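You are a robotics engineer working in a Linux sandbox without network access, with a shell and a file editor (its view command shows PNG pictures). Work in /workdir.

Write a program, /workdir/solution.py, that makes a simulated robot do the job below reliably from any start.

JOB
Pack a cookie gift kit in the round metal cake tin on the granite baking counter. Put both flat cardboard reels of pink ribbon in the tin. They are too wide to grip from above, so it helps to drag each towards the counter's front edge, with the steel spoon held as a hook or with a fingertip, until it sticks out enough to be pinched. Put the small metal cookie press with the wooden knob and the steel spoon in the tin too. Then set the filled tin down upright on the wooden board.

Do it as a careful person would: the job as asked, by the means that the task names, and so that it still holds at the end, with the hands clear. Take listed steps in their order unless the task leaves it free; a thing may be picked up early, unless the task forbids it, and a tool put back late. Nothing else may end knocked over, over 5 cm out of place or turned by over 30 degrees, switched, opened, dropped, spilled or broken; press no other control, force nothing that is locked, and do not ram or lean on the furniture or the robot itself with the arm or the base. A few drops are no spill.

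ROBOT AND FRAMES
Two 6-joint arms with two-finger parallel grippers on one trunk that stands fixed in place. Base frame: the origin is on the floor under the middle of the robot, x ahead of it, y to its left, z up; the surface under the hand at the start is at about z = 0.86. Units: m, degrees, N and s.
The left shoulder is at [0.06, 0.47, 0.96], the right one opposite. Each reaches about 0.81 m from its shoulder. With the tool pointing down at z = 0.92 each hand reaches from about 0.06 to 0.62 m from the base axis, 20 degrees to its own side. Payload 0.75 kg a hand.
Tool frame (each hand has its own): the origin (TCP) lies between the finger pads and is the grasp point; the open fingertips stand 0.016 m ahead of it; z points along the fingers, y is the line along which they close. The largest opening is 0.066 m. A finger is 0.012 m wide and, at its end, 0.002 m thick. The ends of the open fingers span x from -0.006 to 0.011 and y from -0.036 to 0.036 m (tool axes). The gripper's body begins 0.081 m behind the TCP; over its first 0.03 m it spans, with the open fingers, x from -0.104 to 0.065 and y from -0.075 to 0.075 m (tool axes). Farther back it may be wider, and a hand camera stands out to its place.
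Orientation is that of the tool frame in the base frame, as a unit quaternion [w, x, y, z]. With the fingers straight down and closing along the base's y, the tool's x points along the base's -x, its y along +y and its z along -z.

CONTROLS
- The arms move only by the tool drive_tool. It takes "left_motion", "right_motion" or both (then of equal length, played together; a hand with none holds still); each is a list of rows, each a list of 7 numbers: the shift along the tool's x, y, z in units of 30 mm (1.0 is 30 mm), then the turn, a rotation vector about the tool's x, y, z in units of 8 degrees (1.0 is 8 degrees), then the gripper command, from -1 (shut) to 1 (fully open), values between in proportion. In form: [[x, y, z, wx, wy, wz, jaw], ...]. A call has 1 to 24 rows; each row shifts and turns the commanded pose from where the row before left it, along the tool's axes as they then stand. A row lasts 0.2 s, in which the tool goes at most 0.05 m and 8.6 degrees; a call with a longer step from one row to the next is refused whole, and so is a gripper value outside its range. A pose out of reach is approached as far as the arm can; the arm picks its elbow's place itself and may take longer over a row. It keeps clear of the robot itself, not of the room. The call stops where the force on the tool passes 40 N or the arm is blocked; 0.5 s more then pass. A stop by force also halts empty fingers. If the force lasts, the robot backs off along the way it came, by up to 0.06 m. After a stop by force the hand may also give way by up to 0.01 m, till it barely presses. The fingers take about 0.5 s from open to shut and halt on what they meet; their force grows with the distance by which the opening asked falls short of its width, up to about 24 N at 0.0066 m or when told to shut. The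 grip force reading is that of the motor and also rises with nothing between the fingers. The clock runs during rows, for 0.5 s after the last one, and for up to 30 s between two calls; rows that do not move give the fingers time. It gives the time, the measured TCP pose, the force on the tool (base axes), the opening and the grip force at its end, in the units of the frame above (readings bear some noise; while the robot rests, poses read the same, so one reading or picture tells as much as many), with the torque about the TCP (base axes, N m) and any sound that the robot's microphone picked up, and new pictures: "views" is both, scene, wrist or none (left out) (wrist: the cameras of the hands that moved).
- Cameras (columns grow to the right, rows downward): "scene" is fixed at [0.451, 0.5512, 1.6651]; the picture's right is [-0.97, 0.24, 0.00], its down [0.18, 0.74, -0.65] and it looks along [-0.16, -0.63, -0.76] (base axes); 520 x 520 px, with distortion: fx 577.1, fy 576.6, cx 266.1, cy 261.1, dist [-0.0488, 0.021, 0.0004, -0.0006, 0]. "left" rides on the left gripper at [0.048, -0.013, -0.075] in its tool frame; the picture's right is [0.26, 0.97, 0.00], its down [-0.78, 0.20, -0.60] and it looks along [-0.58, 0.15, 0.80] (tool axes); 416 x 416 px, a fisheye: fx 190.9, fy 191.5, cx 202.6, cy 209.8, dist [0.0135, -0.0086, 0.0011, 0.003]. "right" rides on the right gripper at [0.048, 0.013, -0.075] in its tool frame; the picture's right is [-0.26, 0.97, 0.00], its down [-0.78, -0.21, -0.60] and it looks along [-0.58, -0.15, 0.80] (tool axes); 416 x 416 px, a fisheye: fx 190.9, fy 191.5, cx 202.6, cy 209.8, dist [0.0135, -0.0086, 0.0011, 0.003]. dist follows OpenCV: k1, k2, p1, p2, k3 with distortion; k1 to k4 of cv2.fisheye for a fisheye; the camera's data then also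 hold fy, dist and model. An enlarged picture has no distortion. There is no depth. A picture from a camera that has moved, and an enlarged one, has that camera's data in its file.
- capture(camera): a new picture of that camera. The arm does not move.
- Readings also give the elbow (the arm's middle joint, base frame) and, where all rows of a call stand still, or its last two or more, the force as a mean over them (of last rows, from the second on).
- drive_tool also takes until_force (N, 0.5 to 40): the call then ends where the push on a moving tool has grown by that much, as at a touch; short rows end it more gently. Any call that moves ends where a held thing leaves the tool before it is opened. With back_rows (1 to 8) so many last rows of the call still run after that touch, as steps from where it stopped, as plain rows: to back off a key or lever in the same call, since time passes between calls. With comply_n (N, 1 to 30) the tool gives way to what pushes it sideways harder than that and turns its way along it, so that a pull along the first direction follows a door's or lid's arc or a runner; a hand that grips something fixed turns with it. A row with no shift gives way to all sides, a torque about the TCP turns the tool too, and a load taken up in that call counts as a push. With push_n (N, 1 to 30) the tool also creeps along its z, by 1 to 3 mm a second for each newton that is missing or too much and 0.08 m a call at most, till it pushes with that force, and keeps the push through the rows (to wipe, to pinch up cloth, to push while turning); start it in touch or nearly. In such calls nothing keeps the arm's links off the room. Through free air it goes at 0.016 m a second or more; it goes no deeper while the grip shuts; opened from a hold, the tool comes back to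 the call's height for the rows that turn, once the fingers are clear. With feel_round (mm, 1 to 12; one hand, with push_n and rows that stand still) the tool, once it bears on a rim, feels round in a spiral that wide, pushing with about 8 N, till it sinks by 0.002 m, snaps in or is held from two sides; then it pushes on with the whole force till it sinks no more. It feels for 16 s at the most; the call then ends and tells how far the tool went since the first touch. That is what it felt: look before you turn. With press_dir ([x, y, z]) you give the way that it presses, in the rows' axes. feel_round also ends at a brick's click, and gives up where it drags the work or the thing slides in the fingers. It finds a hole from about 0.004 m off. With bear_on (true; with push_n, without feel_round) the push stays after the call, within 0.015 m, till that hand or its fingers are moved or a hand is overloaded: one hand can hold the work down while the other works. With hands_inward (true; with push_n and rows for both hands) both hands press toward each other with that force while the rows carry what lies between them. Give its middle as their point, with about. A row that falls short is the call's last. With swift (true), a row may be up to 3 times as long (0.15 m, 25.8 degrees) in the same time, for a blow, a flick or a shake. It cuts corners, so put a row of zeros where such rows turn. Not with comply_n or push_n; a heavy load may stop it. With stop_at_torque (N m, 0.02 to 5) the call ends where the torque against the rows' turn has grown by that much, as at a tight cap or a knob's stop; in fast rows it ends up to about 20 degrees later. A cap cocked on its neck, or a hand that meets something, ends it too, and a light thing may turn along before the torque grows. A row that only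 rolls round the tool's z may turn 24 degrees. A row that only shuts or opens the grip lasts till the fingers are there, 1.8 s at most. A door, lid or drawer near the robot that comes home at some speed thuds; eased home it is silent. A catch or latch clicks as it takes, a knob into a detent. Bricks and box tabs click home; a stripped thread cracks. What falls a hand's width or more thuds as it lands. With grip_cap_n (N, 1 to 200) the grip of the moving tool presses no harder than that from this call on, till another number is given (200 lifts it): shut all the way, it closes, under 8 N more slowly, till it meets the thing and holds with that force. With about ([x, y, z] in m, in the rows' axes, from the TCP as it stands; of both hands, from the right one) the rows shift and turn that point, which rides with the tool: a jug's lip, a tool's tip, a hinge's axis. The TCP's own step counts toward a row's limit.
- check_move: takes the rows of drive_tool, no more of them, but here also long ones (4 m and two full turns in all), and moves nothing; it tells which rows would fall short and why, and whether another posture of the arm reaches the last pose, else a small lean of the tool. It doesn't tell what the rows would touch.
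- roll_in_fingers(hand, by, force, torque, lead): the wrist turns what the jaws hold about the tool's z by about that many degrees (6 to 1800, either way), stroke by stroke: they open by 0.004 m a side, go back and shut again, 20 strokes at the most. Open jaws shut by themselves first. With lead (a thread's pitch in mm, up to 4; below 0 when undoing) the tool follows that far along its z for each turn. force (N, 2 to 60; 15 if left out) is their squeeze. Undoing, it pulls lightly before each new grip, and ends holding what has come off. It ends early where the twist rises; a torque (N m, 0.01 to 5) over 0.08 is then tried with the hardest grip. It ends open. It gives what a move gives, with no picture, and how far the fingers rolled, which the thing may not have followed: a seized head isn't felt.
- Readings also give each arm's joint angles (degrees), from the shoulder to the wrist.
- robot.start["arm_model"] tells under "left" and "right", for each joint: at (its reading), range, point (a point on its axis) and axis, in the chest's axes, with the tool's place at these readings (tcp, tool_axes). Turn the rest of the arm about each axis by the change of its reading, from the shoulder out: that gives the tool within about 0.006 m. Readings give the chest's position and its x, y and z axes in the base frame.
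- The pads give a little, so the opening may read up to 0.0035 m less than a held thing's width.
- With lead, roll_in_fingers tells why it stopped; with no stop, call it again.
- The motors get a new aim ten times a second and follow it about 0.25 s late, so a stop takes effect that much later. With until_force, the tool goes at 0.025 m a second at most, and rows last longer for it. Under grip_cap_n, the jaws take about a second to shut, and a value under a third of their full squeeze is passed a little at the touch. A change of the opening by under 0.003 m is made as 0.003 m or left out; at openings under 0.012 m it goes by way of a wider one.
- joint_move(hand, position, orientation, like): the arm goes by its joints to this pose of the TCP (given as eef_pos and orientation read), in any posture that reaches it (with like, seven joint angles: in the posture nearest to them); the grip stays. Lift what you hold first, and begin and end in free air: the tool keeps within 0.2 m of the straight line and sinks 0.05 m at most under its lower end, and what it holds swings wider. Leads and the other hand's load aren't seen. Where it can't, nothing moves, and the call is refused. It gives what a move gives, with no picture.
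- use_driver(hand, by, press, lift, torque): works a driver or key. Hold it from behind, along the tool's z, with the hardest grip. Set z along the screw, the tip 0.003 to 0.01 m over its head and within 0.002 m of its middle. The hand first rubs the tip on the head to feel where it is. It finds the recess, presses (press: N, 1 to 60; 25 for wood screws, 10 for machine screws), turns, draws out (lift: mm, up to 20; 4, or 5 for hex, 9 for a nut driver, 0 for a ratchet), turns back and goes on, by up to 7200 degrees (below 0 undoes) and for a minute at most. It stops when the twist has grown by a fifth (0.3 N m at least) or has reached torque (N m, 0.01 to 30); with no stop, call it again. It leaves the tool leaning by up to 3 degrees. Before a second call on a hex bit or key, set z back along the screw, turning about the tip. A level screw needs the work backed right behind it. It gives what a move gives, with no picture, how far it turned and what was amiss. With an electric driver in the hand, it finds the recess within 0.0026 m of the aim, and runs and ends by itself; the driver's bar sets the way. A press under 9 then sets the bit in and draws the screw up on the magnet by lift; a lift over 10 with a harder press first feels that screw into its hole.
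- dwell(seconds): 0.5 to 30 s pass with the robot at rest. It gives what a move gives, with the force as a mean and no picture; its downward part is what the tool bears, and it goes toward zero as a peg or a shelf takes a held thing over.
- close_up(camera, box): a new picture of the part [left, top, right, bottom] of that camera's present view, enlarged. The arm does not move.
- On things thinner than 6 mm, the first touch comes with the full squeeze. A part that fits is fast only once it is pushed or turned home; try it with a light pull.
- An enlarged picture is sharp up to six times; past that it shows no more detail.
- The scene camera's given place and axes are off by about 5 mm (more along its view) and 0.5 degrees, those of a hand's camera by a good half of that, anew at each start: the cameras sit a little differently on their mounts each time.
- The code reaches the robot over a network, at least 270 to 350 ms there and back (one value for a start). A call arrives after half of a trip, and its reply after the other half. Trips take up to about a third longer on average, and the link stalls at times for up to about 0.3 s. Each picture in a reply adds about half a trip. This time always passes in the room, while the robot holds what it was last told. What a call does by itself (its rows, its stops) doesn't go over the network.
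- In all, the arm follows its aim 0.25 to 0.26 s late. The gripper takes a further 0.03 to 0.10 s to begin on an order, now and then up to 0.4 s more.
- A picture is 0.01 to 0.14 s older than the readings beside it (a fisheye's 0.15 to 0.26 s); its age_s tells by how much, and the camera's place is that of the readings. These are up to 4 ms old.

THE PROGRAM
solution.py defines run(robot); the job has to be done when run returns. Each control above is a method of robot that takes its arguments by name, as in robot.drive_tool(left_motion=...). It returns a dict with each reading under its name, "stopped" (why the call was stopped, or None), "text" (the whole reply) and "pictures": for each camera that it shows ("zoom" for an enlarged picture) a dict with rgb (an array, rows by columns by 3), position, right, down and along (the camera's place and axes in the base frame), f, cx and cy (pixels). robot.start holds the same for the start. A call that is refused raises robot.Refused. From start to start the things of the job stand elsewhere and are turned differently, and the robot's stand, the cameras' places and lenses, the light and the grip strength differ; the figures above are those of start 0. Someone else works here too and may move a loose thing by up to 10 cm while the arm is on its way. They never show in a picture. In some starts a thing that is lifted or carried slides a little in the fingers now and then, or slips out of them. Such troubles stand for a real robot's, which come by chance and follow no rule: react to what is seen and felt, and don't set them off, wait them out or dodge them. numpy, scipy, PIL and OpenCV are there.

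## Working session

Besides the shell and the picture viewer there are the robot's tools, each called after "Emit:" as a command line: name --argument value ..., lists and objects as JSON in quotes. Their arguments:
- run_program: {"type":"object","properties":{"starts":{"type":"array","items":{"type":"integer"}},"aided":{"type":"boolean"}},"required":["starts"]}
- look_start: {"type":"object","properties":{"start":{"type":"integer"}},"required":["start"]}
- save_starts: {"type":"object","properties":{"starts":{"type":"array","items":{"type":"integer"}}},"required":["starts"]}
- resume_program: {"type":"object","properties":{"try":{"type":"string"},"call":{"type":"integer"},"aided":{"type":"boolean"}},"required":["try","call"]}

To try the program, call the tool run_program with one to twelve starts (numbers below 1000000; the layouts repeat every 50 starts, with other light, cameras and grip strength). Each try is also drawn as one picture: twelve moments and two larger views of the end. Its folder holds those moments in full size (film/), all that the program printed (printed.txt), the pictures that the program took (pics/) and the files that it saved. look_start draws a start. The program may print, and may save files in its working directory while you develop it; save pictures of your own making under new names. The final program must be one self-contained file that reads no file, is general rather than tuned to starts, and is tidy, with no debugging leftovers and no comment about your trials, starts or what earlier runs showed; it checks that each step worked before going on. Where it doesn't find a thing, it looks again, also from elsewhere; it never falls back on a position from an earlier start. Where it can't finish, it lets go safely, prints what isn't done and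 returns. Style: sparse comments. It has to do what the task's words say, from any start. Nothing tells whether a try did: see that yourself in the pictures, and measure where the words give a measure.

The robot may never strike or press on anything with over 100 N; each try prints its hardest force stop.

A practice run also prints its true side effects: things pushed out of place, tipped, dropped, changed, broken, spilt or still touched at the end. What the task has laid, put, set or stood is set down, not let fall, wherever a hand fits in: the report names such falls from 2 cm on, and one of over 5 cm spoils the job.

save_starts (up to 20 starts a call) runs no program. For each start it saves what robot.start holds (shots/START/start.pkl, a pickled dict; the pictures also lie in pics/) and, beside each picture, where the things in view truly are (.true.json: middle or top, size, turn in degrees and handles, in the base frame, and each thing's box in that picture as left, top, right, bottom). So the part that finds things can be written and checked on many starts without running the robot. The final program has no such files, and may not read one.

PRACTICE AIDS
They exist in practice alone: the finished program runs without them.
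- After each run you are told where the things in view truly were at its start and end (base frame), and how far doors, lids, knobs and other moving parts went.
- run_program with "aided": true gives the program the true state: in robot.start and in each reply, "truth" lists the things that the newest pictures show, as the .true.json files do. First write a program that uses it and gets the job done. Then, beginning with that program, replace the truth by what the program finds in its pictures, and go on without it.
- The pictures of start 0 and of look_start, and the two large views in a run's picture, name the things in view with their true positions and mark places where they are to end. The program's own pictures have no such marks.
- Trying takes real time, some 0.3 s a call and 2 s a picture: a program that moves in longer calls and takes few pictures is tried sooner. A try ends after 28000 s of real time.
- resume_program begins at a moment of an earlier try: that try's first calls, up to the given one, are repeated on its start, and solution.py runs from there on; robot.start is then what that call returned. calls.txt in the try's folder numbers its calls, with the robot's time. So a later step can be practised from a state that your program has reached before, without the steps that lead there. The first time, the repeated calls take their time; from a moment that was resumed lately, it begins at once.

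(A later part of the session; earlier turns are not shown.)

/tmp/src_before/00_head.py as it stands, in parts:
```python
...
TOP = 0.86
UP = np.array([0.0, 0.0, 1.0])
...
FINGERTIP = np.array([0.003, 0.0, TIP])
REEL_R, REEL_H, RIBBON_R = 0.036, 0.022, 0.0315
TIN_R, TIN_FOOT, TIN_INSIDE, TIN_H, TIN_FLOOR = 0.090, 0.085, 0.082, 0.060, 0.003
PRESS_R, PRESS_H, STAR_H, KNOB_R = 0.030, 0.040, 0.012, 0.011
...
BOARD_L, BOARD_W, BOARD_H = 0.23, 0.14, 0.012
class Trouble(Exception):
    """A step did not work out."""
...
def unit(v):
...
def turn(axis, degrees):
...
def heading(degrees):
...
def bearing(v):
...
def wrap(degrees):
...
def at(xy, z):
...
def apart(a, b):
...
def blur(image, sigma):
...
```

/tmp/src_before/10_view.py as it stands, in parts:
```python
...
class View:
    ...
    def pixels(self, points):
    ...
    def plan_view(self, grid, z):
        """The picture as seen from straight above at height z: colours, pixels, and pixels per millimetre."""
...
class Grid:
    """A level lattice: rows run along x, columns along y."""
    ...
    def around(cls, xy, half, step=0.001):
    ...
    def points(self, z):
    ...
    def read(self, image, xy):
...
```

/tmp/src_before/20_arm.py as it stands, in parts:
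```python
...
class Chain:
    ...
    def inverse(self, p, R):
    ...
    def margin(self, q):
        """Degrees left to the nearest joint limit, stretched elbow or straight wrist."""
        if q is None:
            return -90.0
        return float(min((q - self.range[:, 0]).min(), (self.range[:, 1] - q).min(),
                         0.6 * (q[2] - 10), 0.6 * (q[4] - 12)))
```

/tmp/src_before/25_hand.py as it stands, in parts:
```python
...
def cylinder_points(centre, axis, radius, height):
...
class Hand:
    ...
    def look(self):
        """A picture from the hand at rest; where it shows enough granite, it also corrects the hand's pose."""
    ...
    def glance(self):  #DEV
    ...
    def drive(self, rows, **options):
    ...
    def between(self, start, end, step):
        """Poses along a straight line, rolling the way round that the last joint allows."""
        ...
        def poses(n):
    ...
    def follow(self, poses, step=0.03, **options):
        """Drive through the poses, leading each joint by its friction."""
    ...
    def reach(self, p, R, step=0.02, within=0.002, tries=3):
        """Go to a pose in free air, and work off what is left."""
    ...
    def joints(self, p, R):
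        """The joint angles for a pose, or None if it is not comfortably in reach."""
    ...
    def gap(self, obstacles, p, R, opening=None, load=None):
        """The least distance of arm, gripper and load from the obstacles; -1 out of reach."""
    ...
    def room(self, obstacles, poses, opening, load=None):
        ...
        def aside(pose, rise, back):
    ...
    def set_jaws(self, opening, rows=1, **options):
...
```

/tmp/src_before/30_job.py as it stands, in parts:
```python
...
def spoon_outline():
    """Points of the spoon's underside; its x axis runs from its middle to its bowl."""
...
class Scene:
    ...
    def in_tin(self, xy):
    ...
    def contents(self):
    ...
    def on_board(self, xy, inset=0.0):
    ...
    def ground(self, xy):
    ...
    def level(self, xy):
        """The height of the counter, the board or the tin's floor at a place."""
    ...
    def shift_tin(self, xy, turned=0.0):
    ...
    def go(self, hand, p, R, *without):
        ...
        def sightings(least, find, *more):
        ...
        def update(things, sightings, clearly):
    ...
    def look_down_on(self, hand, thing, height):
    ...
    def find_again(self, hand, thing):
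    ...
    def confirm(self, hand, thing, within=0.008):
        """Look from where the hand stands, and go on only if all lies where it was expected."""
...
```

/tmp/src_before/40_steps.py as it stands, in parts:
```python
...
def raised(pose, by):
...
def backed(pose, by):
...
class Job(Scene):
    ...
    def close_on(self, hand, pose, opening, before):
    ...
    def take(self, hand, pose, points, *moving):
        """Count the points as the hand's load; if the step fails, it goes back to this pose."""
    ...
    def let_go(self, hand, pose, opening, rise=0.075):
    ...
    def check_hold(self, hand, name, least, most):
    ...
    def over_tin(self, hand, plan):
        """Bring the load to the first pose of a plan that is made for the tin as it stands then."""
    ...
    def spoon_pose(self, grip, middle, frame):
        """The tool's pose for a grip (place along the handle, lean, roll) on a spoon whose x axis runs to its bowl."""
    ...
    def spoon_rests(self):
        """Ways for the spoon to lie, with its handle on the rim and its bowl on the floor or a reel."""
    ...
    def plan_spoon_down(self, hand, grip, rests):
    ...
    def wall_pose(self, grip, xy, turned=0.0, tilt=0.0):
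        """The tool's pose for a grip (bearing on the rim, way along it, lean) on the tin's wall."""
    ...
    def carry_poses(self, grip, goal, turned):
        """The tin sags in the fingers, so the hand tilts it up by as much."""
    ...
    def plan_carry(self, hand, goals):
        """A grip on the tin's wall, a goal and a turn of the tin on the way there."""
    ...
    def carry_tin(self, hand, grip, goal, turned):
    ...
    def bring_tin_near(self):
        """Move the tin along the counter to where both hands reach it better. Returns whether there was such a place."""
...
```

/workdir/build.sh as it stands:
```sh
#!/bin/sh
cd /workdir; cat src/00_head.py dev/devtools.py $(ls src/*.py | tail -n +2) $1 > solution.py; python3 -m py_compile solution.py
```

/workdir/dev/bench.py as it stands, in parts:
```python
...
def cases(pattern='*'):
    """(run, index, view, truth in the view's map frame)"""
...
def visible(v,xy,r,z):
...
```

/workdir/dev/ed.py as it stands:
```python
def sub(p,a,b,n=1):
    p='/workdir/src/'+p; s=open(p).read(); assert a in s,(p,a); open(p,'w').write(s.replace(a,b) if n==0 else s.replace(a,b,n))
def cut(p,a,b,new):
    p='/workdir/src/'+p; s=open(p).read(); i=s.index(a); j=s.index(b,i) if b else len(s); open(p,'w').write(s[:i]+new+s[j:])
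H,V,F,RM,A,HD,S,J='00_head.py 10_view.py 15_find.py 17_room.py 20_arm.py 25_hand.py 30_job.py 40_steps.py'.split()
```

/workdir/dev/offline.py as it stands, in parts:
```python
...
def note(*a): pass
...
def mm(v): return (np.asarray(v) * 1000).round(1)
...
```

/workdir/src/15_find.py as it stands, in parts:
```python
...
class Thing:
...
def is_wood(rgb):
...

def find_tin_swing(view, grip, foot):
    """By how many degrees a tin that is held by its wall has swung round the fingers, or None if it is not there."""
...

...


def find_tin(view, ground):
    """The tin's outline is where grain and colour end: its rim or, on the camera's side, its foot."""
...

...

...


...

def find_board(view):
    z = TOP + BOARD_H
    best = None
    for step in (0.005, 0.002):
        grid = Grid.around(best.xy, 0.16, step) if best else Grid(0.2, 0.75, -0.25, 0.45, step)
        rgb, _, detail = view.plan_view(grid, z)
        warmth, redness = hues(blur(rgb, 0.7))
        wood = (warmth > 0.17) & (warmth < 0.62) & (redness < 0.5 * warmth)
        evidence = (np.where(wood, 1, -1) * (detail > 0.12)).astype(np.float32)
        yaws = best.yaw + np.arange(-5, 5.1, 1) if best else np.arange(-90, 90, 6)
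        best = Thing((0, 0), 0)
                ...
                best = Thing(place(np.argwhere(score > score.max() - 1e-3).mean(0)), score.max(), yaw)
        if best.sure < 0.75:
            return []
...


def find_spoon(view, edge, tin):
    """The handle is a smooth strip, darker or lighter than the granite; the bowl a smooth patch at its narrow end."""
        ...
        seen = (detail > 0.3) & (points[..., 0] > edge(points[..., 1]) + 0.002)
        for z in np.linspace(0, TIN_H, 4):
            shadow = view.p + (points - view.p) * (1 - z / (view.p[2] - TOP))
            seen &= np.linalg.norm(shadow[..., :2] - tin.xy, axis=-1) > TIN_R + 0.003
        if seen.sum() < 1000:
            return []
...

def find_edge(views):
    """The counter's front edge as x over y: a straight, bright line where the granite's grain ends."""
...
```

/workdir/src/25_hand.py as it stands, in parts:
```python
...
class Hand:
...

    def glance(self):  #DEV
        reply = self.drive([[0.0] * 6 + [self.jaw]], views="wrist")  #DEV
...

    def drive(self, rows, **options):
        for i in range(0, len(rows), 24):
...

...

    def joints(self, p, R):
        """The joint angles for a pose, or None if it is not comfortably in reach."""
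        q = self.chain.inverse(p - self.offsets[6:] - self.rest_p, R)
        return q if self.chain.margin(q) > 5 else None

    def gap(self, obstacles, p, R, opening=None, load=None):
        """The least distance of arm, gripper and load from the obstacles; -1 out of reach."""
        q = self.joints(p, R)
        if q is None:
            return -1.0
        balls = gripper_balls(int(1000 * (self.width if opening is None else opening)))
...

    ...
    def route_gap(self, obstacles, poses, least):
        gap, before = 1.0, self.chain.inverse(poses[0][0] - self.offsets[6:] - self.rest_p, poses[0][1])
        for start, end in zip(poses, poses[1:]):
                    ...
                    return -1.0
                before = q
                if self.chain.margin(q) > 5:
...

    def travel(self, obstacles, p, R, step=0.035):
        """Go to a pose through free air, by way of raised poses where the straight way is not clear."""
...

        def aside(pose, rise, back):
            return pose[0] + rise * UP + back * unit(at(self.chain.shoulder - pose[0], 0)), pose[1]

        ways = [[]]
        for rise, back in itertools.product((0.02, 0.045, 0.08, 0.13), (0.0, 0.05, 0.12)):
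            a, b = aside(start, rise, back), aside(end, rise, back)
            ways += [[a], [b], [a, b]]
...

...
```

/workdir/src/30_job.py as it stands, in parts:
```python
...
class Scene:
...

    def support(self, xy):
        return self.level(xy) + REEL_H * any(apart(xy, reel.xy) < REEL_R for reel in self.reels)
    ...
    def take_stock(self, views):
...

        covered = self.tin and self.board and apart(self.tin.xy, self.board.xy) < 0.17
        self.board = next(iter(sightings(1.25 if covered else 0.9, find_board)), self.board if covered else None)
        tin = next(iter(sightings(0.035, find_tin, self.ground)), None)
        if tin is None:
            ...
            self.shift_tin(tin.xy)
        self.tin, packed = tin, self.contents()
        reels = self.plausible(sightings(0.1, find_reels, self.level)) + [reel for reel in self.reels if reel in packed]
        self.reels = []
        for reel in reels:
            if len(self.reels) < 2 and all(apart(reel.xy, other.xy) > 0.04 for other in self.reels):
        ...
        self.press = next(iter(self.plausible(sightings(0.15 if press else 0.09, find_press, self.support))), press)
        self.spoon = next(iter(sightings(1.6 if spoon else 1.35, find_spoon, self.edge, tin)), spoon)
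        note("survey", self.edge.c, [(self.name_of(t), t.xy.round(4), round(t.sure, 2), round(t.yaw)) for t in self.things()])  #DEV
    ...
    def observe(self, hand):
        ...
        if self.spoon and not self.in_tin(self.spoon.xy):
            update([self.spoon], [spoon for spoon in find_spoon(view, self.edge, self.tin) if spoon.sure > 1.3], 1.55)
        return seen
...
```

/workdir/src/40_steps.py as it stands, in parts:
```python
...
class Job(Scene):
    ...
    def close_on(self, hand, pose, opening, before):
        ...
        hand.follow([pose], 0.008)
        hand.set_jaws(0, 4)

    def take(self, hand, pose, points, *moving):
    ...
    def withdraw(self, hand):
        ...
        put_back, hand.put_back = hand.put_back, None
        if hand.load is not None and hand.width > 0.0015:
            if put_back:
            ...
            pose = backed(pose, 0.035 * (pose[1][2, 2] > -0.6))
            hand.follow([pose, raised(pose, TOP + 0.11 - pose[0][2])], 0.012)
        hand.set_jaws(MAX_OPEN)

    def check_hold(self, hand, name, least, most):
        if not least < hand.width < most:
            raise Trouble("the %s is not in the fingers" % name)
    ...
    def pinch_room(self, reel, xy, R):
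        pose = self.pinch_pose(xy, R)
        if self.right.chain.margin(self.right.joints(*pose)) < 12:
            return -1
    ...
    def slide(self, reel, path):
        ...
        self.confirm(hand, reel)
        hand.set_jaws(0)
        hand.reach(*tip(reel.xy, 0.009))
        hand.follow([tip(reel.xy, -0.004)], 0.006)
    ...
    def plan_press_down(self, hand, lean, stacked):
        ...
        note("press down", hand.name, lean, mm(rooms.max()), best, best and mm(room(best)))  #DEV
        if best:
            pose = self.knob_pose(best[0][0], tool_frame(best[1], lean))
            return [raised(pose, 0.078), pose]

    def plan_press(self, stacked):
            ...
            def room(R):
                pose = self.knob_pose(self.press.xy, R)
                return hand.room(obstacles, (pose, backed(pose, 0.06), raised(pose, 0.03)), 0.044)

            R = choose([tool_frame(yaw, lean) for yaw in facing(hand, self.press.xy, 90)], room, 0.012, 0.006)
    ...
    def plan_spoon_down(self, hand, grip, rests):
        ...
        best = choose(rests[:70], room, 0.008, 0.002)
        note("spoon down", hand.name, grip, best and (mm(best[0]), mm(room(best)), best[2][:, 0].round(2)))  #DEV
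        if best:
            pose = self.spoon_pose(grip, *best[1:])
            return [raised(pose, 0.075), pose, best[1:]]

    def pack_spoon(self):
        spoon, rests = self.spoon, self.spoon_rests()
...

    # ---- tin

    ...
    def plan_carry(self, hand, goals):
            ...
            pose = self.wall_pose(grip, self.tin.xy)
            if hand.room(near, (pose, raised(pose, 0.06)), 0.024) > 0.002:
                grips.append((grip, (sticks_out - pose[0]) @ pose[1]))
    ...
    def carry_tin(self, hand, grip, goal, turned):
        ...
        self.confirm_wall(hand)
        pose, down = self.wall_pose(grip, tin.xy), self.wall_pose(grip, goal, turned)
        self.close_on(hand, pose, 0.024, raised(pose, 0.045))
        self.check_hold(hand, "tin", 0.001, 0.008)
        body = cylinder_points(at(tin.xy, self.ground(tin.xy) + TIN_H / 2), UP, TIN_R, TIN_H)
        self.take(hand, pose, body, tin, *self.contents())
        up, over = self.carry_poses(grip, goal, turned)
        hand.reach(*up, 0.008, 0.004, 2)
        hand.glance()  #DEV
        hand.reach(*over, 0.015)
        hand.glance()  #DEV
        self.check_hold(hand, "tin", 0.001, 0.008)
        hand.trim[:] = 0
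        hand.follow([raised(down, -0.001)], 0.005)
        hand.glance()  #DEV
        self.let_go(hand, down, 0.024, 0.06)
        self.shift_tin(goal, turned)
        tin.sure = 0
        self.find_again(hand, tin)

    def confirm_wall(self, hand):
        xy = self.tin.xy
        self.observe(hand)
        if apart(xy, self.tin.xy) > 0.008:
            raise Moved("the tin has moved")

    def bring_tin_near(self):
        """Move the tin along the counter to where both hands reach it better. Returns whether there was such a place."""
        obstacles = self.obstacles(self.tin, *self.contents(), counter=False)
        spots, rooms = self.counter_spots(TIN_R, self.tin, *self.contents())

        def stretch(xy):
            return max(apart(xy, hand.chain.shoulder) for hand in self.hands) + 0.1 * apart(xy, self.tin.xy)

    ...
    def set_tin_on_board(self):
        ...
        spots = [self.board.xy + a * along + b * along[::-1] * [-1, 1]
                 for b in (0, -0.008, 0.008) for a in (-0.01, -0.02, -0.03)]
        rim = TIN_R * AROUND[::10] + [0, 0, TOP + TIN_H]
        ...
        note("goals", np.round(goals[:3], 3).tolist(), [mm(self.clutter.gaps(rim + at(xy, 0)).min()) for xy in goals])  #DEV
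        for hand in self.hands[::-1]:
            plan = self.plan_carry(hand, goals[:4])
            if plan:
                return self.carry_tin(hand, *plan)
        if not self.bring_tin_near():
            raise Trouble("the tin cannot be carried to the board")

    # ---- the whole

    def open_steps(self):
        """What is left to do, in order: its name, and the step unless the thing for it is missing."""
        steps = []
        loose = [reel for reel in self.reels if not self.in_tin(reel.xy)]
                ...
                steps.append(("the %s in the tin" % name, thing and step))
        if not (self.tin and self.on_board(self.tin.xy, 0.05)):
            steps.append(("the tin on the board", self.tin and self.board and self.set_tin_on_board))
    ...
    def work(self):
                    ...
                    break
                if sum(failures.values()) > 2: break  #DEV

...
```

View /workdir/pics/a.png

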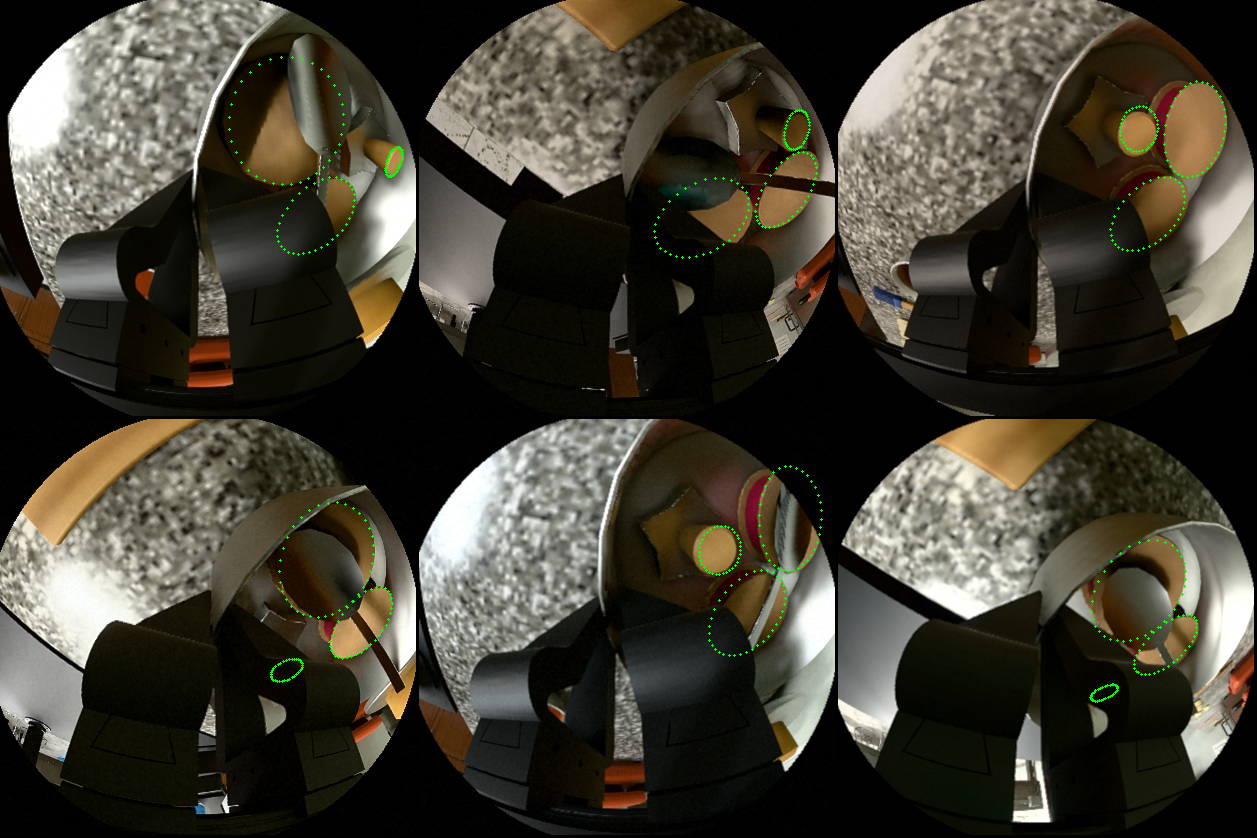

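```bash
cd /workdir && cat > /tmp/e.py <<'E'
exec(open('/workdir/dev/ed.py').read())
cut(F,"def find_tin_swing(","def find_tin(",'''def find_swing(view, pivot, outward, discs):
    """By how many degrees a held tin has swung round the fingers, from the tan discs (middle, radius) in it."""
    rgb = view.rgb * view.balance
    tan = blur((is_wood(rgb) * np.clip((rgb[..., 1] - rgb[..., 2]) / 45, 0, 1)).astype(np.float32), 0.7)
    rings = np.array([np.vstack([middle + (radius + d) * AROUND[::10] for middle, radius in discs]) for d in (-0.002, 0.002)])

    def match(angles):
        R = turn(UP, angles[0]) @ turn(np.cross(UP, outward), angles[1])
        uv = view.pixels(pivot + (rings - pivot) @ R.T).astype(np.float32)
        (inner, outer), seen = (cv2.remap(image, uv, None, cv2.INTER_LINEAR) for image in (tan, view.usable))
        return ((inner - outer) * seen.all(0)).mean()

    best = max(itertools.product(range(-15, 16), range(-8, 9)), key=match)
    note("swing", best, round(match(best), 2))  #DEV
    return best[0] if match(best) > 0.08 else 0


''')
sub(F,'''def find_edge(''','''def find_spoon_in_tin(view, foot, spoon):
    """Near where it was laid, the handle shows as two long, straight edges across the tin."""
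    grid, best = Grid.around(foot, 0.1), Thing(spoon.xy, 0)
    rgb, _, detail = view.plan_view(grid, foot[2] + TIN_H - 0.008)
    inside = (detail > 0.3) & (np.linalg.norm((grid.points(0) - foot)[..., :2], axis=-1) < TIN_R)
    layers = np.dstack([blur(np.sqrt(np.maximum(rgb, 0) + 10), 0.7), inside]).astype(np.float32)
    for yaw, image, place in turned_copies(layers, grid, spoon.yaw + np.arange(-30, 31, 1.5)):
        across, along = (np.linalg.norm(g, axis=-1) for g in np.gradient(image[..., :3], axis=(0, 1)))
        edge = box_mean(np.tanh(np.maximum(across - 3 * along, 0) / 0.2) * image[..., 3], 0.1, 0, grid.step)
        score = np.max([np.minimum(np.roll(edge, -n, 0), np.roll(edge, n, 0)) for n in (2, 3, 4, 5)], 0)
        if score.max() > best.sure:
            point, way = place(np.unravel_index(score.argmax(), score.shape)), heading(yaw)[:2]
            best = Thing(point + way * ((spoon.xy - point) @ way), score.max(), yaw)
    return best


def find_edge(''')
E
python3 /tmp/e.py; cat > /tmp/p.py <<'E'
exec(open('/workdir/dev/bench.py').read())
pos=[];neg=[];rng=np.random.default_rng(0);t0=time.time()
for run,k,v,T in cases(os.environ.get('P','01*')):
    tin=T.get('tin',[None])[0]
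    if not tin or tin['tilt']>1 or tin['z']>0.905: continue
    if visible(v,tin['xy'],0.06,0.91)<0.8 or apart(v.p,tin['xy'])>0.15: continue
    sp=T.get('spoon',[None])[0]; foot=at(tin['xy'],tin['z']-0.03)
    if sp and apart(sp['xy'],tin['xy'])<0.08:
        if sp['z']>tin['z']+0.03 or L_w(run,k)<0.03 if 0 else sp['z']>tin['z']+0.03: continue
        f=find_spoon_in_tin(v,foot,Thing(sp['xy'],0,sp['yaw']+7)); pos.append(f.sure)
        print(run,k,round(f.sure,2),round(wrap(f.yaw-sp['yaw'])),mm(f.xy-sp['xy']),'cam',mm(v.p-foot).round())
    else:
        neg.append((round(find_spoon_in_tin(v,foot,Thing(tin['xy'],0,rng.uniform(0,180))).sure,2),run,k))
print(len(neg),sorted(neg)[-8:],(time.time()-t0)/(len(neg)+len(pos)))
E
python3 /tmp/p.py
```

```text
011_start0 41 0.7 1 [-0.6 -0.3] cam [-27. -39. 229.]
011_start0 43 0.61 -5 [0.1 0. ] cam [  2.  21. 224.]
011_start0 48 0.67 -4 [-2.4 -0.9] cam [-11.  28. 238.]
011_start0 50 0.68 0 [0.5 0.2] cam [-31.  26. 226.]
011_start0 55 0.74 2 [ 0.2 -0.5] cam [-123.  -82.  243.]
011_start0 61 0.49 -5 [-0.5  1.4] cam [-134.   -4.  206.]
011_start1 42 0.69 6 [2.1 1. ] cam [-79. -16. 234.]
011_start1 44 0.79 6 [2.1 1. ] cam [-79. -16. 229.]
011_start1 49 0.75 0 [0.6 4.2] cam [ 12.  15. 216.]
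011_start3 32 0.82 1 [0. 0.] cam [  4. -18. 217.]
011_start3 34 0.78 1 [2. 0.] cam [ -7. -12. 219.]
011_start3 39 0.66 1 [2.1 0.1] cam [ -6.  16. 227.]
011_start3 41 0.65 0 [-0.7 -0. ] cam [-32.  24. 229.]
011_start3 45 0.73 4 [0.6 0.9] cam [-44. -17. 240.]
011_start3 46 0.8 4 [1.1 1.8] cam [-115.  -36.  276.]
75 [(0.54, '010_start1', 26), (0.54, '011_start0', 20), (0.55, '011_start1', 12), (0.56, '011_start0', 21), (0.56, '011_start3', 19), (0.57, '011_start3', 21), (0.59, '011_start1', 20), (0.62, '010_start0', 33)] 0.2193835179011027
```

```bash
cd /workdir && cat > /tmp/p.py <<'E'
exec(open('/workdir/dev/bench.py').read())
def fs(view, foot, spoon, K, S, LEN, NB):
    grid, best = Grid.around(foot, 0.1), Thing(spoon.xy, 0)
    rgb, _, detail = view.plan_view(grid, foot[2] + TIN_H - 0.008)
    inside = (detail > 0.3) & (np.linalg.norm((grid.points(0) - foot)[..., :2], axis=-1) < TIN_R)
    layers = np.dstack([blur(np.sqrt(np.maximum(rgb, 0) + 10), 0.7), inside]).astype(np.float32)
    for yaw, image, place in turned_copies(layers, grid, spoon.yaw + np.arange(-30, 31, 2)):
        across, along = (np.linalg.norm(g, axis=-1) for g in np.gradient(image[..., :3], axis=(0, 1)))
        edge = box_mean(np.tanh(np.maximum(across - K * along, 0) / S) * image[..., 3], LEN, 0, grid.step)
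        score = np.max([np.minimum(np.roll(edge, -n, 0)-NB*np.roll(edge, -n-4, 0), np.roll(edge, n, 0)-NB*np.roll(edge, n+4, 0)) for n in (2, 3, 4, 5)], 0)
        if score.max() > best.sure:
            best = Thing(spoon.xy, score.max(), yaw)
    return best
C=[];rng=np.random.default_rng(0)
for run,k,v,T in cases(os.environ.get('P','01*')):
    tin=T.get('tin',[None])[0]
    if not tin or tin['tilt']>1 or tin['z']>0.905: continue
    if visible(v,tin['xy'],0.06,0.91)<0.8 or apart(v.p,tin['xy'])>0.1: continue
    sp=T.get('spoon',[None])[0]; foot=at(tin['xy'],tin['z']-0.03)
    if sp and apart(sp['xy'],tin['xy'])<0.08:
        if sp['z']<tin['z']+0.035: C.append((1,v,foot,Thing(sp['xy'],0,sp['yaw']+7)))
    elif len(T.get('reel',[]))==2 and all(apart(r['xy'],tin['xy'])<0.08 for r in T['reel']): C.append((0,v,foot,Thing(tin['xy'],0,rng.uniform(0,180))))
for P in [(3,0.2,0.1,1),(3,0.6,0.1,0),(3,0.6,0.1,1),(5,0.4,0.11,1),(2,0.5,0.11,1),(2,0.3,0.12,1)]:
    r=np.array([(c[0],fs(*c[1:],*P).sure) for c in C]); print(P,np.sort(r[r[:,0]==1,1])[:5].round(2),np.sort(r[r[:,0]==0,1])[-5:].round(2),len(r))
E
python3 /tmp/p.py
```

```text
(3, 0.2, 0.1, 1) [0.4  0.43 0.45 0.45 0.46] [0.39 0.39 0.4  0.4  0.42] 40
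(3, 0.6, 0.1, 0) [0.49 0.52 0.53 0.56 0.58] [0.34 0.34 0.35 0.36 0.39] 40
(3, 0.6, 0.1, 1) [0.37 0.37 0.41 0.43 0.44] [0.27 0.28 0.29 0.31 0.32] 40
(5, 0.4, 0.11, 1) [0.27 0.28 0.28 0.29 0.33] [0.21 0.21 0.22 0.23 0.23] 40
(2, 0.5, 0.11, 1) [0.32 0.39 0.42 0.43 0.49] [0.33 0.35 0.38 0.38 0.41] 40
(2, 0.3, 0.12, 1) [0.31 0.36 0.37 0.4  0.45] [0.34 0.38 0.39 0.4  0.41] 40
```

```bash
cd /workdir && sed -i 's/^for P in .*/for P in [(3,1.0,0.1,0),(2,1.5,0.1,0),(3,1.5,0.1,0),(2,2.5,0.1,0),(3,1.0,0.12,0)]:/' /tmp/p.py && python3 /tmp/p.py
```

```text
(3, 1.0, 0.1, 0) [0.41 0.45 0.47 0.48 0.49] [0.26 0.26 0.28 0.28 0.33] 40
(2, 1.5, 0.1, 0) [0.44 0.48 0.49 0.5  0.5 ] [0.26 0.27 0.28 0.3  0.32] 40
(3, 1.5, 0.1, 0) [0.34 0.39 0.39 0.4  0.41] [0.2  0.2  0.21 0.21 0.25] 40
(2, 2.5, 0.1, 0) [0.34 0.34 0.36 0.37 0.38] [0.17 0.18 0.19 0.2  0.23] 40
(3, 1.0, 0.12, 0) [0.35 0.42 0.42 0.42 0.44] [0.21 0.22 0.23 0.23 0.28] 40
```

```bash
cd /workdir && cat > /tmp/e.py <<'E'
exec(open('/workdir/dev/ed.py').read())
sub(F,"np.arange(-30, 31, 1.5)):","np.arange(-30, 31, 2)):")
sub(F,"np.maximum(across - 3 * along, 0) / 0.2)","np.maximum(across - 2 * along, 0) / 2.5)")
sub(F,'''score.max(), yaw)
    return best


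def find_edge''','''score.max(), yaw)
    note("  spoon in tin", round(best.sure, 2), round(best.yaw), round(spoon.yaw))  #DEV
    return best if best.sure > 0.27 else None


def find_edge''')
sub(F,'''def find_board(view):
    z = TOP + BOARD_H
    best = None
''','''def board_evidence(view, grid, tin_foot):
    """1 for wood, -1 for anything else, 0 for what is out of view."""
    rgb, _, detail = view.plan_view(grid, TOP + BOARD_H)
    if tin_foot is not None:
        detail = detail * ~behind_tin(view, grid.points(TOP + BOARD_H), tin_foot)
    return (np.where(is_wood(blur(rgb, 0.7)), 1, -1) * (detail > 0.12)).astype(np.float32)


def board_shows(view, board, tin_foot):
    """Whether the board lies where it was seen, as far as the tin leaves it in view; None if too little shows."""
    grid = Grid.around(board.xy, 0.16, 0.003)
    evidence = board_evidence(view, grid, tin_foot)
    along, across, _ = np.moveaxis(np.abs((grid.points(0) - at(board.xy, 0)) @ turn(UP, board.yaw)), -1, 0)
    beyond = np.maximum(along - BOARD_L / 2, across - BOARD_W / 2)
    inside, around = evidence[beyond < -0.004], evidence[(beyond > 0.008) & (beyond < 0.026)]
    note("  board shows", (inside > 0).sum(), (inside < 0).sum(), (around > 0).sum(), (around < 0).sum())  #DEV
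    if np.count_nonzero(inside) >= 60:
        return bool((inside < 0).sum() + (around > 0).sum() < 0.25 * (inside > 0).sum())


def find_board(view, tin_foot=None):
    best = None
''')
cut(F,"        rgb, _, detail = view.plan_view(grid, z)\n        warmth","        yaws = best.yaw + np.arange(-5","        evidence = board_evidence(view, grid, tin_foot)\n")
sub(F,"if best.sure < 0.75:","if best.sure < (0.75 if tin_foot is None else 0.2):")
sub(F,"def find_spoon(view, edge, tin):","def find_spoon(view, edge, tin_foot, press):")
cut(F,"        for z in np.linspace(0, TIN_H, 4):","        if seen.sum() < 1000",'''        seen &= ~behind_tin(view, points, tin_foot)
        if press:
            seen &= np.linalg.norm(points[..., :2] - press.xy, axis=-1) > PRESS_R
''')

cut(HD,"    def joints(","    def gap(",'''    def joints(self, p, R):
        """What the joints would read at a pose, or None out of reach."""
        q = self.chain.inverse(p - self.offsets[6:] - self.rest_p, self.rest_R.T @ R)
        return None if q is None else q - self.offsets[:6]

    def at_ease(self, p, R):
        """Whether the arm reaches a pose with enough to spare for corrections."""
        return self.chain.margin(self.joints(p, R)) > 10

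''')
sub(HD,'''        if q is None:
            return -1.0
        balls''','''        if self.chain.margin(q) < 5:
            return -1.0
        balls''')
cut(HD,"        gap, before = 1.0, self.chain.inverse","                before = q",'''        gap, before = 1.0, self.joints(*poses[0])
        for start, end in zip(poses, poses[1:]):
            for p, R in self.between(start, end, 0.02):
                q = self.joints(p, R)
                if self.chain.margin(q) < 1 and np.linalg.norm(p - poses[0][0]) < 0.025:
                    continue
                if self.chain.margin(q) < 1 or (before is not None and np.abs(q - before).max() > 40):
                    return -1.0
''')
cut(HD,"    def glance(","    def drive(","")

sub(S,'''    def support(self, xy):''','''    def tin_foot(self):
        return at(self.tin.xy, self.ground(self.tin.xy))

    def support(self, xy):''')
cut(S,"        covered = self.tin and","        tin = next(",'''        self.board = next(iter(sightings(1.25, find_board)), self.board)
''')
sub(S,'''        self.tin, packed = tin, self.contents()
''','''        self.tin, packed = tin, self.contents()
        if not (self.board and any(board_shows(view, self.board, self.tin_foot()) for view in views)):
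            self.board = next(iter(sightings(0.2, find_board, self.tin_foot())), None)
''')
sub(S,"        self.spoon = next(iter(sightings(1.6 if spoon else 1.35, find_spoon, self.edge, tin)), spoon)",
"        spoons = sightings(1.6 if spoon else 1.35, find_spoon, self.edge, self.tin_foot(), self.press)\n        self.spoon = next(iter(spoons), spoon)")
sub(S,'''            update([self.spoon], [spoon for spoon in find_spoon(view, self.edge, self.tin) if spoon.sure > 1.3], 1.55)''',
'''            spoons = find_spoon(view, self.edge, self.tin_foot(), self.press)
            update([self.spoon], [spoon for spoon in spoons if spoon.sure > 1.3], 1.55)''')

sub(J,'''        hand.set_jaws(0, 4)
''','''        hand.set_jaws(0)
''')
sub(J,"hand.width > 0.0015:","hand.width > 0.0003:")
sub(J,'''            hand.follow([pose, raised(pose, TOP + 0.11 - pose[0][2])], 0.012)
''','''            ways = [hand.aside(pose, TOP + 0.11 - pose[0][2], back) for back in (0, 0.015, 0.03, 0.06)]
            hand.follow([pose, next((way for way in ways if hand.at_ease(*way)), ways[-1])], 0.012)
''')
cut(HD,"        def aside(pose","        ways = [[]]","")
sub(HD,"aside(start","self.aside(start",0)
sub(HD,"aside(end","self.aside(end",0)
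sub(HD,"    def travel(",'''    def aside(self, pose, rise, back):
        """The pose raised, and drawn back toward the shoulder."""
        return pose[0] + rise * UP + back * unit(at(self.chain.shoulder - pose[0], 0)), pose[1]

    def travel(''')
sub(J,"        if not least < hand.width < most:","        if not least < hand.width < most or hand.squeeze < 10:")
sub(J,'''        if self.right.chain.margin(self.right.joints(*pose)) < 12:''','''        if not self.right.at_ease(*pose):''')
sub(J,'''                return hand.room(obstacles, (pose, backed(pose, 0.06), raised(pose, 0.03)), 0.044)
''','''                poses = pose, backed(pose, 0.06), raised(pose, 0.03)
                return hand.room(obstacles, poses, 0.044) if hand.at_ease(*poses[2]) else -1
''')
cut(J,"    def pack_spoon(","    # ---- tin",'''    def spoon_pick(self, grip):
        spoon = self.spoon
        return self.spoon_pose(grip, at(spoon.xy, self.ground(spoon.xy) + 0.003), turn(UP, spoon.yaw))

    def plan_spoon(self, leans):
        rests, under = self.spoon_rests(), [self.board] * self.on_board(self.spoon.xy)
        obstacles = self.obstacles(self.spoon, *under, counter=False)
        for lean, hand, along, roll in itertools.product(leans, self.hands[::-1], (0, -0.02, 0.018), (0, 180)):
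            grip = along, lean, roll
            pose = self.spoon_pick(grip)
            if hand.at_ease(*raised(pose, 0.025)) and hand.room(obstacles, (pose, backed(pose, 0.08)), 0.026) > 0.005:
                if self.plan_spoon_down(hand, grip, rests):
                    return hand, grip

    def pack_spoon(self):
        spoon, plan = self.spoon, self.plan_spoon((0, 12, -12))
        if plan is None and self.bring_tin_near():
            return
        plan = plan or self.plan_spoon((22, -22, 32, -32))
        if plan is None:
            raise Trouble("the spoon is out of reach")
        hand, grip = plan
        note("spoon", hand.name, grip)  #DEV
        self.go(hand, *backed(self.spoon_pick(grip), 0.08))
        self.confirm(hand, spoon, 0.012)
        pose = self.spoon_pick(grip)
        self.close_on(hand, raised(pose, -0.002), 0.026, backed(pose, 0.015))
        self.take(hand, pose, at(spoon.xy, self.ground(spoon.xy) + 0.003) + spoon_outline() @ turn(UP, spoon.yaw).T)
        self.check_hold(hand, "spoon", 0.002, 0.014)
        self.spoon = None
        hand.follow([raised(pose, 0.025)], 0.008)
        hand.look()  #DEV
        over, down, rest = self.over_tin(hand, lambda: self.plan_spoon_down(hand, grip, self.spoon_rests()))
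        hand.reach(*raised(down, 0.065))
        hand.reach(*raised(down, 0.012), 0.012)
        hand.follow([raised(down, 0.001)], 0.006)
        self.check_hold(hand, "spoon", 0.002, 0.014)
        self.let_go(hand, down, 0.022)
        self.spoon = Thing(rest[0], 0, bearing(rest[1][:, 0]))
        self.find_again(hand, self.tin)
        spoon = find_spoon_in_tin(self.view, self.tin_foot(), self.spoon)
        if spoon is None:
            raise Trouble("the spoon does not show in the tin")
        self.spoon = spoon

''')
sub(J,'''        note("spoon down", hand.name, grip, best and (mm(best[0]), mm(room(best)), best[2][:, 0].round(2)))  #DEV
        if best:
''','''        if best:
            note("spoon down", hand.name, grip, mm(best[0]), mm(room(best)), best[2][:, 0].round(2))  #DEV
''')
cut(J,"        self.close_on(hand, pose, 0.024, raised(pose, 0.045))","    def confirm_wall",'''        self.close_on(hand, pose, 0.024, raised(pose, 0.045))
        self.check_hold(hand, "tin", 0.0003, 0.008)
        up = self.carry_poses(grip, goal, turned)[0]
        hand.load = (cylinder_points(self.tin_foot() + TIN_H / 2 * UP, UP, TIN_R, TIN_H) - pose[0]) @ pose[1]
        hand.put_back = lambda: hand.follow([up, pose], 0.008)
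        hand.reach(*up, 0.008, 0.004, 2)
        grip = grip[0], grip[1] - self.swing(hand, pose), grip[2]
        over, down = self.carry_poses(grip, goal, turned)[1], self.wall_pose(grip, goal, turned)
        hand.reach(*over, 0.015)
        self.check_hold(hand, "tin", 0.0003, 0.008)
        foot = at(goal, self.ground(goal) + (over[0] - down[0])[2])
        if self.on_board(goal) and board_shows(hand.look(), self.board, foot) is False:
            raise Trouble("the board has moved")
        hand.trim[:] = 0
        hand.follow([raised(down, -0.001)], 0.005)
        self.let_go(hand, down, 0.024, 0.06)
        self.shift_tin(goal, turned)
        tin.sure = 0
        self.find_again(hand, tin)

    def swing(self, hand, taken):
        """The flat fingers turn the tin a little as they shut on its round wall."""
        view = hand.look()
        before, pivot = (p + R @ FINGERTIP for p, R in (taken, hand.pose()))
        tops = [(reel, REEL_R, self.level(reel.xy) + REEL_H) for reel in self.reels]
        if self.press:
            tops.append((self.press, KNOB_R, self.support(self.press.xy) + PRESS_H))
        discs = [(at(thing.xy, z) + pivot - before, radius) for thing, radius, z in tops if self.in_tin(thing.xy)]
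        return find_swing(view, pivot, unit(at(before[:2] - self.tin.xy, 0)), discs) if discs else 0

''')
sub(J,"        pose, down = self.wall_pose(grip, tin.xy), self.wall_pose(grip, goal, turned)\n","        pose = self.wall_pose(grip, tin.xy)\n")
sub(J,"            if hand.room(near, (pose, raised(pose, 0.06)), 0.024) > 0.002:","            if hand.at_ease(*raised(pose, 0.04)) and hand.room(near, (pose, raised(pose, 0.06)), 0.024) > 0.002:")
sub(J,"for b in (0, -0.008, 0.008) for a in (-0.01, -0.02, -0.03)]","for b in (0, -0.01, 0.01) for a in (-0.02, -0.027)]")
cut(J,"        for hand in self.hands[::-1]:\n            plan = self.plan_carry(hand, goals[:4])","    # ---- the whole",'''        for hand in self.hands[::-1]:
            plan = self.plan_carry(hand, goals[:3])
            if plan:
                self.carry_tin(hand, *plan)
                self.look_down_on(hand, Thing(self.board.xy - 0.13 * along), 0.23)
                if not board_shows(self.view, self.board, self.tin_foot()):
                    raise Trouble("the board does not show under the tin")
                return
        if not self.bring_tin_near():
            raise Trouble("the tin cannot be carried to the board")

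''')
sub(J,"self.on_board(self.tin.xy, 0.05)","self.on_board(self.tin.xy, 0.045)")
sub(J,"sum(failures.values()) > 2: break","sum(failures.values()) > 4: break")
E
python3 /tmp/e.py && ./build.sh && echo ok
```

```text
ok
```

Emit:
run_program --starts '[2,4,5,6]' --aided true

```text
start 2: the program ran to its end; ended at 624 s after 298 calls; force stops 0; side effects: none; picture: runs/012_start2/film.png
truly, at the start (base frame, m): ribbon reel middle [0.347, -0.082, 0.871], turned 128.0 degrees; round cake tin middle [0.53, -0.13, 0.89], turned 90.0 degrees; ribbon reel middle [0.31, -0.257, 0.871], turned 142.0 degrees; star cookie press middle [0.458, 0.023, 0.88], turned 167.0 degrees; table spoon middle [0.314, 0.133, 0.863], turned 112.0 degrees; wooden spice board middle [0.5, 0.16, 0.866], turned -180.0 degrees; dish of apricot glaze middle [0.42, -0.37, 0.873], turned 90.0 degrees; stand mixer bowl middle [0.54, 0.331, 0.954], turned -90.0 degrees; stand mixer whisk middle [0.54, 0.35, 0.947], turned to 0.0 degrees (shut 0.0, open 360.0); pastry brush middle [0.42, -0.5, 0.866], turned -180.0 degrees; stand mixer tilt head middle [0.597, 0.35, 1.15], turned to -0.0 degrees (shut 0.0, open 55.0); baking counter second drawer middle [0.458, -0.26, 0.716], slid to 0.0 (shut 0.0, open 0.38); plain layer gateau middle [0.7, -0.33, 0.978], turned 90.0 degrees; kitchen scale tare button middle [0.654, -0.025, 0.879], slid to -0.0 (shut 0.0, open 0.002); icing turntable plate middle [0.7, -0.33, 0.946], turned to 0.0 degrees (shut 0.0, open 360.0)
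truly, at the end (base frame, m): ribbon reel middle [0.45, 0.179, 0.886], turned -114.0 degrees; round cake tin middle [0.485, 0.147, 0.902], turned 154.0 degrees; ribbon reel middle [0.524, 0.158, 0.886], turned -127.0 degrees; star cookie press middle [0.465, 0.105, 0.895], turned -17.0 degrees; table spoon middle [0.506, 0.159, 0.92], turned 174.0 degrees; wooden spice board middle [0.5, 0.16, 0.866], turned -180.0 degrees; dish of apricot glaze middle [0.42, -0.37, 0.873], turned 90.0 degrees
truly, parts that move: stand mixer whisk turns from 0 (shut) to 360 (open) degrees: 0 at the start, 0 to 0 on the way, 0 at the end; stand mixer tilt head turns from 0 (shut) to 55 (open) degrees: -0 at the start, -0 to -0 on the way, -0 at the end; baking counter second drawer slides from 0 (shut) to 380 (open) mm: 0 at the start, 0 to 0 on the way, 0 at the end; kitchen scale tare button slides from 0 (shut) to 2 (open) mm: -0 at the start, -0 to -0 on the way, -0 at the end; icing turntable plate turns from 0 (shut) to 360 (open) degrees: 0 at the start, 0 to 0 on the way, 0 at the end; baking counter first drawer slides from 0 (shut) to 380 (open) mm: 0 at the start, 0 to 0 on the way, 0 at the end; stand mixer speed dial turns from 0 (shut) to 120 (open) degrees: 0 at the start, 0 to 0 on the way, 0 at the end; tart shell iron lid turns from 0 (shut) to 100 (open) degrees: -0 at the start, -0 to -0 on the way, -0 at the end
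the left arm stopped: stopped in row 3 (left hand): the held thing left the tool; the commanded pose is now the measured one
the board does not show under the tin
the press has moved
the press is not in the fingers
Done.

start 4: the program ran to its end; ended at 563 s after 278 calls; force stops 0; side effects: none; picture: runs/012_start4/film.png
truly, at the start (base frame, m): ribbon reel middle [0.327, -0.014, 0.871], turned -77.0 degrees; round cake tin middle [0.446, -0.176, 0.89], turned 12.0 degrees; ribbon reel middle [0.278, -0.116, 0.871], turned 4.0 degrees; star cookie press middle [0.423, 0.002, 0.88], turned 12.0 degrees; table spoon middle [0.264, 0.146, 0.863], turned 100.0 degrees; wooden spice board middle [0.45, 0.16, 0.866], turned -180.0 degrees; stand mixer bowl middle [0.491, 0.325, 0.954], turned -87.0 degrees; stand mixer whisk middle [0.489, 0.346, 0.947], turned to -0.0 degrees (shut 0.0, open 360.0); stand mixer tilt head middle [0.547, 0.347, 1.15], turned to 0.1 degrees (shut 0.0, open 55.0); dish of apricot glaze middle [0.37, -0.37, 0.873], turned 90.0 degrees; kitchen scale tare button middle [0.604, -0.025, 0.879], slid to -0.0 (shut 0.0, open 0.002); stand mixer speed dial middle [0.641, 0.293, 1.01], turned to 0.0 degrees (shut 0.0, open 120.0); stand mixer middle [0.537, 0.347, 0.977], turned -89.0 degrees; baking counter second drawer middle [0.408, -0.26, 0.716], slid to 0.0 (shut 0.0, open 0.38); baking counter first drawer middle [0.408, 0.28, 0.716], slid to 0.0 (shut 0.0, open 0.38)
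truly, at the end (base frame, m): ribbon reel middle [0.386, 0.161, 0.886], turned 22.0 degrees; round cake tin middle [0.42, 0.14, 0.902], turned 70.0 degrees; ribbon reel middle [0.461, 0.158, 0.886], turned 87.0 degrees; star cookie press middle [0.403, 0.099, 0.895], turned -165.0 degrees; table spoon middle [0.441, 0.124, 0.921], turned 151.0 degrees; wooden spice board middle [0.45, 0.16, 0.866], turned -180.0 degrees; dish of apricot glaze middle [0.37, -0.37, 0.873], turned 90.0 degrees; stand mixer whisk middle [0.489, 0.346, 0.947], turned to -0.0 degrees (shut 0.0, open 360.0); stand mixer bowl middle [0.491, 0.325, 0.954], turned -87.0 degrees; pastry brush middle [0.37, -0.5, 0.866], turned 180.0 degrees; stand mixer tilt head middle [0.547, 0.347, 1.15], turned to 0.1 degrees (shut 0.0, open 55.0)
truly, parts that move: stand mixer whisk turns from 0 (shut) to 360 (open) degrees: -0 at the start, -0 to -0 on the way, -0 at the end; stand mixer tilt head turns from 0 (shut) to 55 (open) degrees: 0.1 at the start, 0.1 to 0.1 on the way, 0.1 at the end; kitchen scale tare button slides from 0 (shut) to 2 (open) mm: -0 at the start, -0 to -0 on the way, -0 at the end; stand mixer speed dial turns from 0 (shut) to 120 (open) degrees: 0 at the start, 0 to 0 on the way, 0 at the end; baking counter second drawer slides from 0 (shut) to 380 (open) mm: 0 at the start, 0 to 0 on the way, 0 at the end; baking counter first drawer slides from 0 (shut) to 380 (open) mm: 0 at the start, 0 to 0 on the way, 0 at the end; icing turntable plate turns from 0 (shut) to 360 (open) degrees: 0 at the start, 0 to 0 on the way, 0 at the end; tart shell iron lid turns from 0 (shut) to 100 (open) degrees: -0 at the start, -0 to -0 on the way, -0 at the end
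the board does not show under the tin
the board is not to be seen
the board is not to be seen
the board is not to be seen
the board is not to be seen
Not done: the tin on the board

start 5: the program ran to its end; ended at 687 s after 326 calls; force stops 0; side effects: none; picture: runs/012_start5/film.png
truly, at the start (base frame, m): ribbon reel middle [0.369, -0.046, 0.871], turned -34.0 degrees; round cake tin middle [0.53, -0.13, 0.89], turned 90.0 degrees; ribbon reel middle [0.354, -0.211, 0.871], turned -15.0 degrees; star cookie press middle [0.458, 0.008, 0.88], turned 90.0 degrees; table spoon middle [0.337, 0.136, 0.863], turned 97.0 degrees; wooden spice board middle [0.5, 0.16, 0.866], turned -180.0 degrees; dish of apricot glaze middle [0.42, -0.37, 0.873], turned 90.0 degrees; stand mixer bowl middle [0.54, 0.331, 0.954], turned -90.0 degrees; stand mixer whisk middle [0.54, 0.35, 0.947], turned to 0.0 degrees (shut 0.0, open 360.0); stand mixer tilt head middle [0.597, 0.35, 1.15], turned to -0.0 degrees (shut 0.0, open 55.0); pastry brush middle [0.42, -0.5, 0.866], turned -180.0 degrees; baking counter second drawer middle [0.458, -0.26, 0.716], slid to 0.0 (shut 0.0, open 0.38); plain layer gateau middle [0.7, -0.33, 0.978], turned 90.0 degrees
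truly, at the end (base frame, m): ribbon reel middle [0.451, 0.178, 0.886], turned 79.0 degrees; round cake tin middle [0.485, 0.15, 0.902], turned 155.0 degrees; ribbon reel middle [0.523, 0.166, 0.886], turned 75.0 degrees; star cookie press middle [0.477, 0.106, 0.895], turned 68.0 degrees; table spoon middle [0.509, 0.165, 0.92], turned 174.0 degrees; wooden spice board middle [0.5, 0.16, 0.866], turned -180.0 degrees; dish of apricot glaze middle [0.42, -0.37, 0.873], turned 90.0 degrees
truly, parts that move: stand mixer whisk turns from 0 (shut) to 360 (open) degrees: 0 at the start, 0 to 0 on the way, 0 at the end; stand mixer tilt head turns from 0 (shut) to 55 (open) degrees: -0 at the start, -0 to -0 on the way, -0 at the end; baking counter second drawer slides from 0 (shut) to 380 (open) mm: 0 at the start, 0 to 0 on the way, 0 at the end; baking counter first drawer slides from 0 (shut) to 380 (open) mm: 0 at the start, 0 to 0 on the way, 0 at the end; stand mixer speed dial turns from 0 (shut) to 120 (open) degrees: 0 at the start, 0 to 0 on the way, 0 at the end; kitchen scale tare button slides from 0 (shut) to 2 (open) mm: -0 at the start, -0 to -0 on the way, -0 at the end; icing turntable plate turns from 0 (shut) to 360 (open) degrees: 0 at the start, 0 to 0 on the way, 0 at the end; tart shell iron lid turns from 0 (shut) to 100 (open) degrees: -0 at the start, -0 to -0 on the way, -0 at the end
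the press has moved
the board does not show under the tin
the press has moved
the press is not in the fingers
the press has moved
the press is not in the fingers
the press has moved
the press has moved
Not done: the tin on the board

start 6: the program ran to its end; ended at 416 s after 211 calls; force stops 0; side effects: none; picture: runs/012_start6/film.png
truly, at the start (base frame, m): ribbon reel middle [0.302, -0.048, 0.871], turned 83.0 degrees; round cake tin middle [0.53, -0.069, 0.89], turned 1.0 degrees; ribbon reel middle [0.309, -0.153, 0.871], turned -39.0 degrees; star cookie press middle [0.391, -0.024, 0.88], turned 0.0 degrees; table spoon middle [0.319, 0.131, 0.863], turned 89.0 degrees; wooden spice board middle [0.487, 0.184, 0.866], turned -170.0 degrees; dish of apricot glaze middle [0.42, -0.32, 0.873], turned 90.0 degrees; stand mixer bowl middle [0.54, 0.381, 0.954], turned -90.0 degrees; stand mixer whisk middle [0.54, 0.4, 0.947], turned to 0.0 degrees (shut 0.0, open 360.0); pastry brush middle [0.42, -0.45, 0.866], turned -180.0 degrees; stand mixer tilt head middle [0.597, 0.4, 1.15], turned to -0.0 degrees (shut 0.0, open 55.0); baking counter second drawer middle [0.458, -0.21, 0.716], slid to 0.0 (shut 0.0, open 0.38)
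truly, at the end (base frame, m): ribbon reel middle [0.496, 0.141, 0.886], turned 145.0 degrees; round cake tin middle [0.471, 0.179, 0.902], turned 31.0 degrees; ribbon reel middle [0.431, 0.167, 0.886], turned 64.0 degrees; star cookie press middle [0.504, 0.207, 0.895], turned 32.0 degrees; table spoon middle [0.468, 0.15, 0.918], turned 134.0 degrees; wooden spice board middle [0.487, 0.184, 0.866], turned -170.0 degrees; dish of apricot glaze middle [0.42, -0.32, 0.873], turned 90.0 degrees; pastry brush middle [0.42, -0.45, 0.866], turned -180.0 degrees
truly, parts that move: stand mixer whisk turns from 0 (shut) to 360 (open) degrees: 0 at the start, 0 to 0 on the way, 0 at the end; stand mixer tilt head turns from 0 (shut) to 55 (open) degrees: -0 at the start, -0 to -0 on the way, -0 at the end; baking counter second drawer slides from 0 (shut) to 380 (open) mm: 0 at the start, 0 to 0 on the way, 0 at the end; kitchen scale tare button slides from 0 (shut) to 2 (open) mm: -0 at the start, -0 to -0 on the way, -0 at the end; baking counter first drawer slides from 0 (shut) to 380 (open) mm: 0 at the start, 0 to 0 on the way, 0 at the end; stand mixer speed dial turns from 0 (shut) to 120 (open) degrees: 0 at the start, 0 to 0 on the way, 0 at the end; icing turntable plate turns from 0 (shut) to 360 (open) degrees: 0 at the start, 0 to 0 on the way, 0 at the end; tart shell iron lid turns from 0 (shut) to 100 (open) degrees: -0 at the start, -0 to -0 on the way, -0 at the end
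Done.
```

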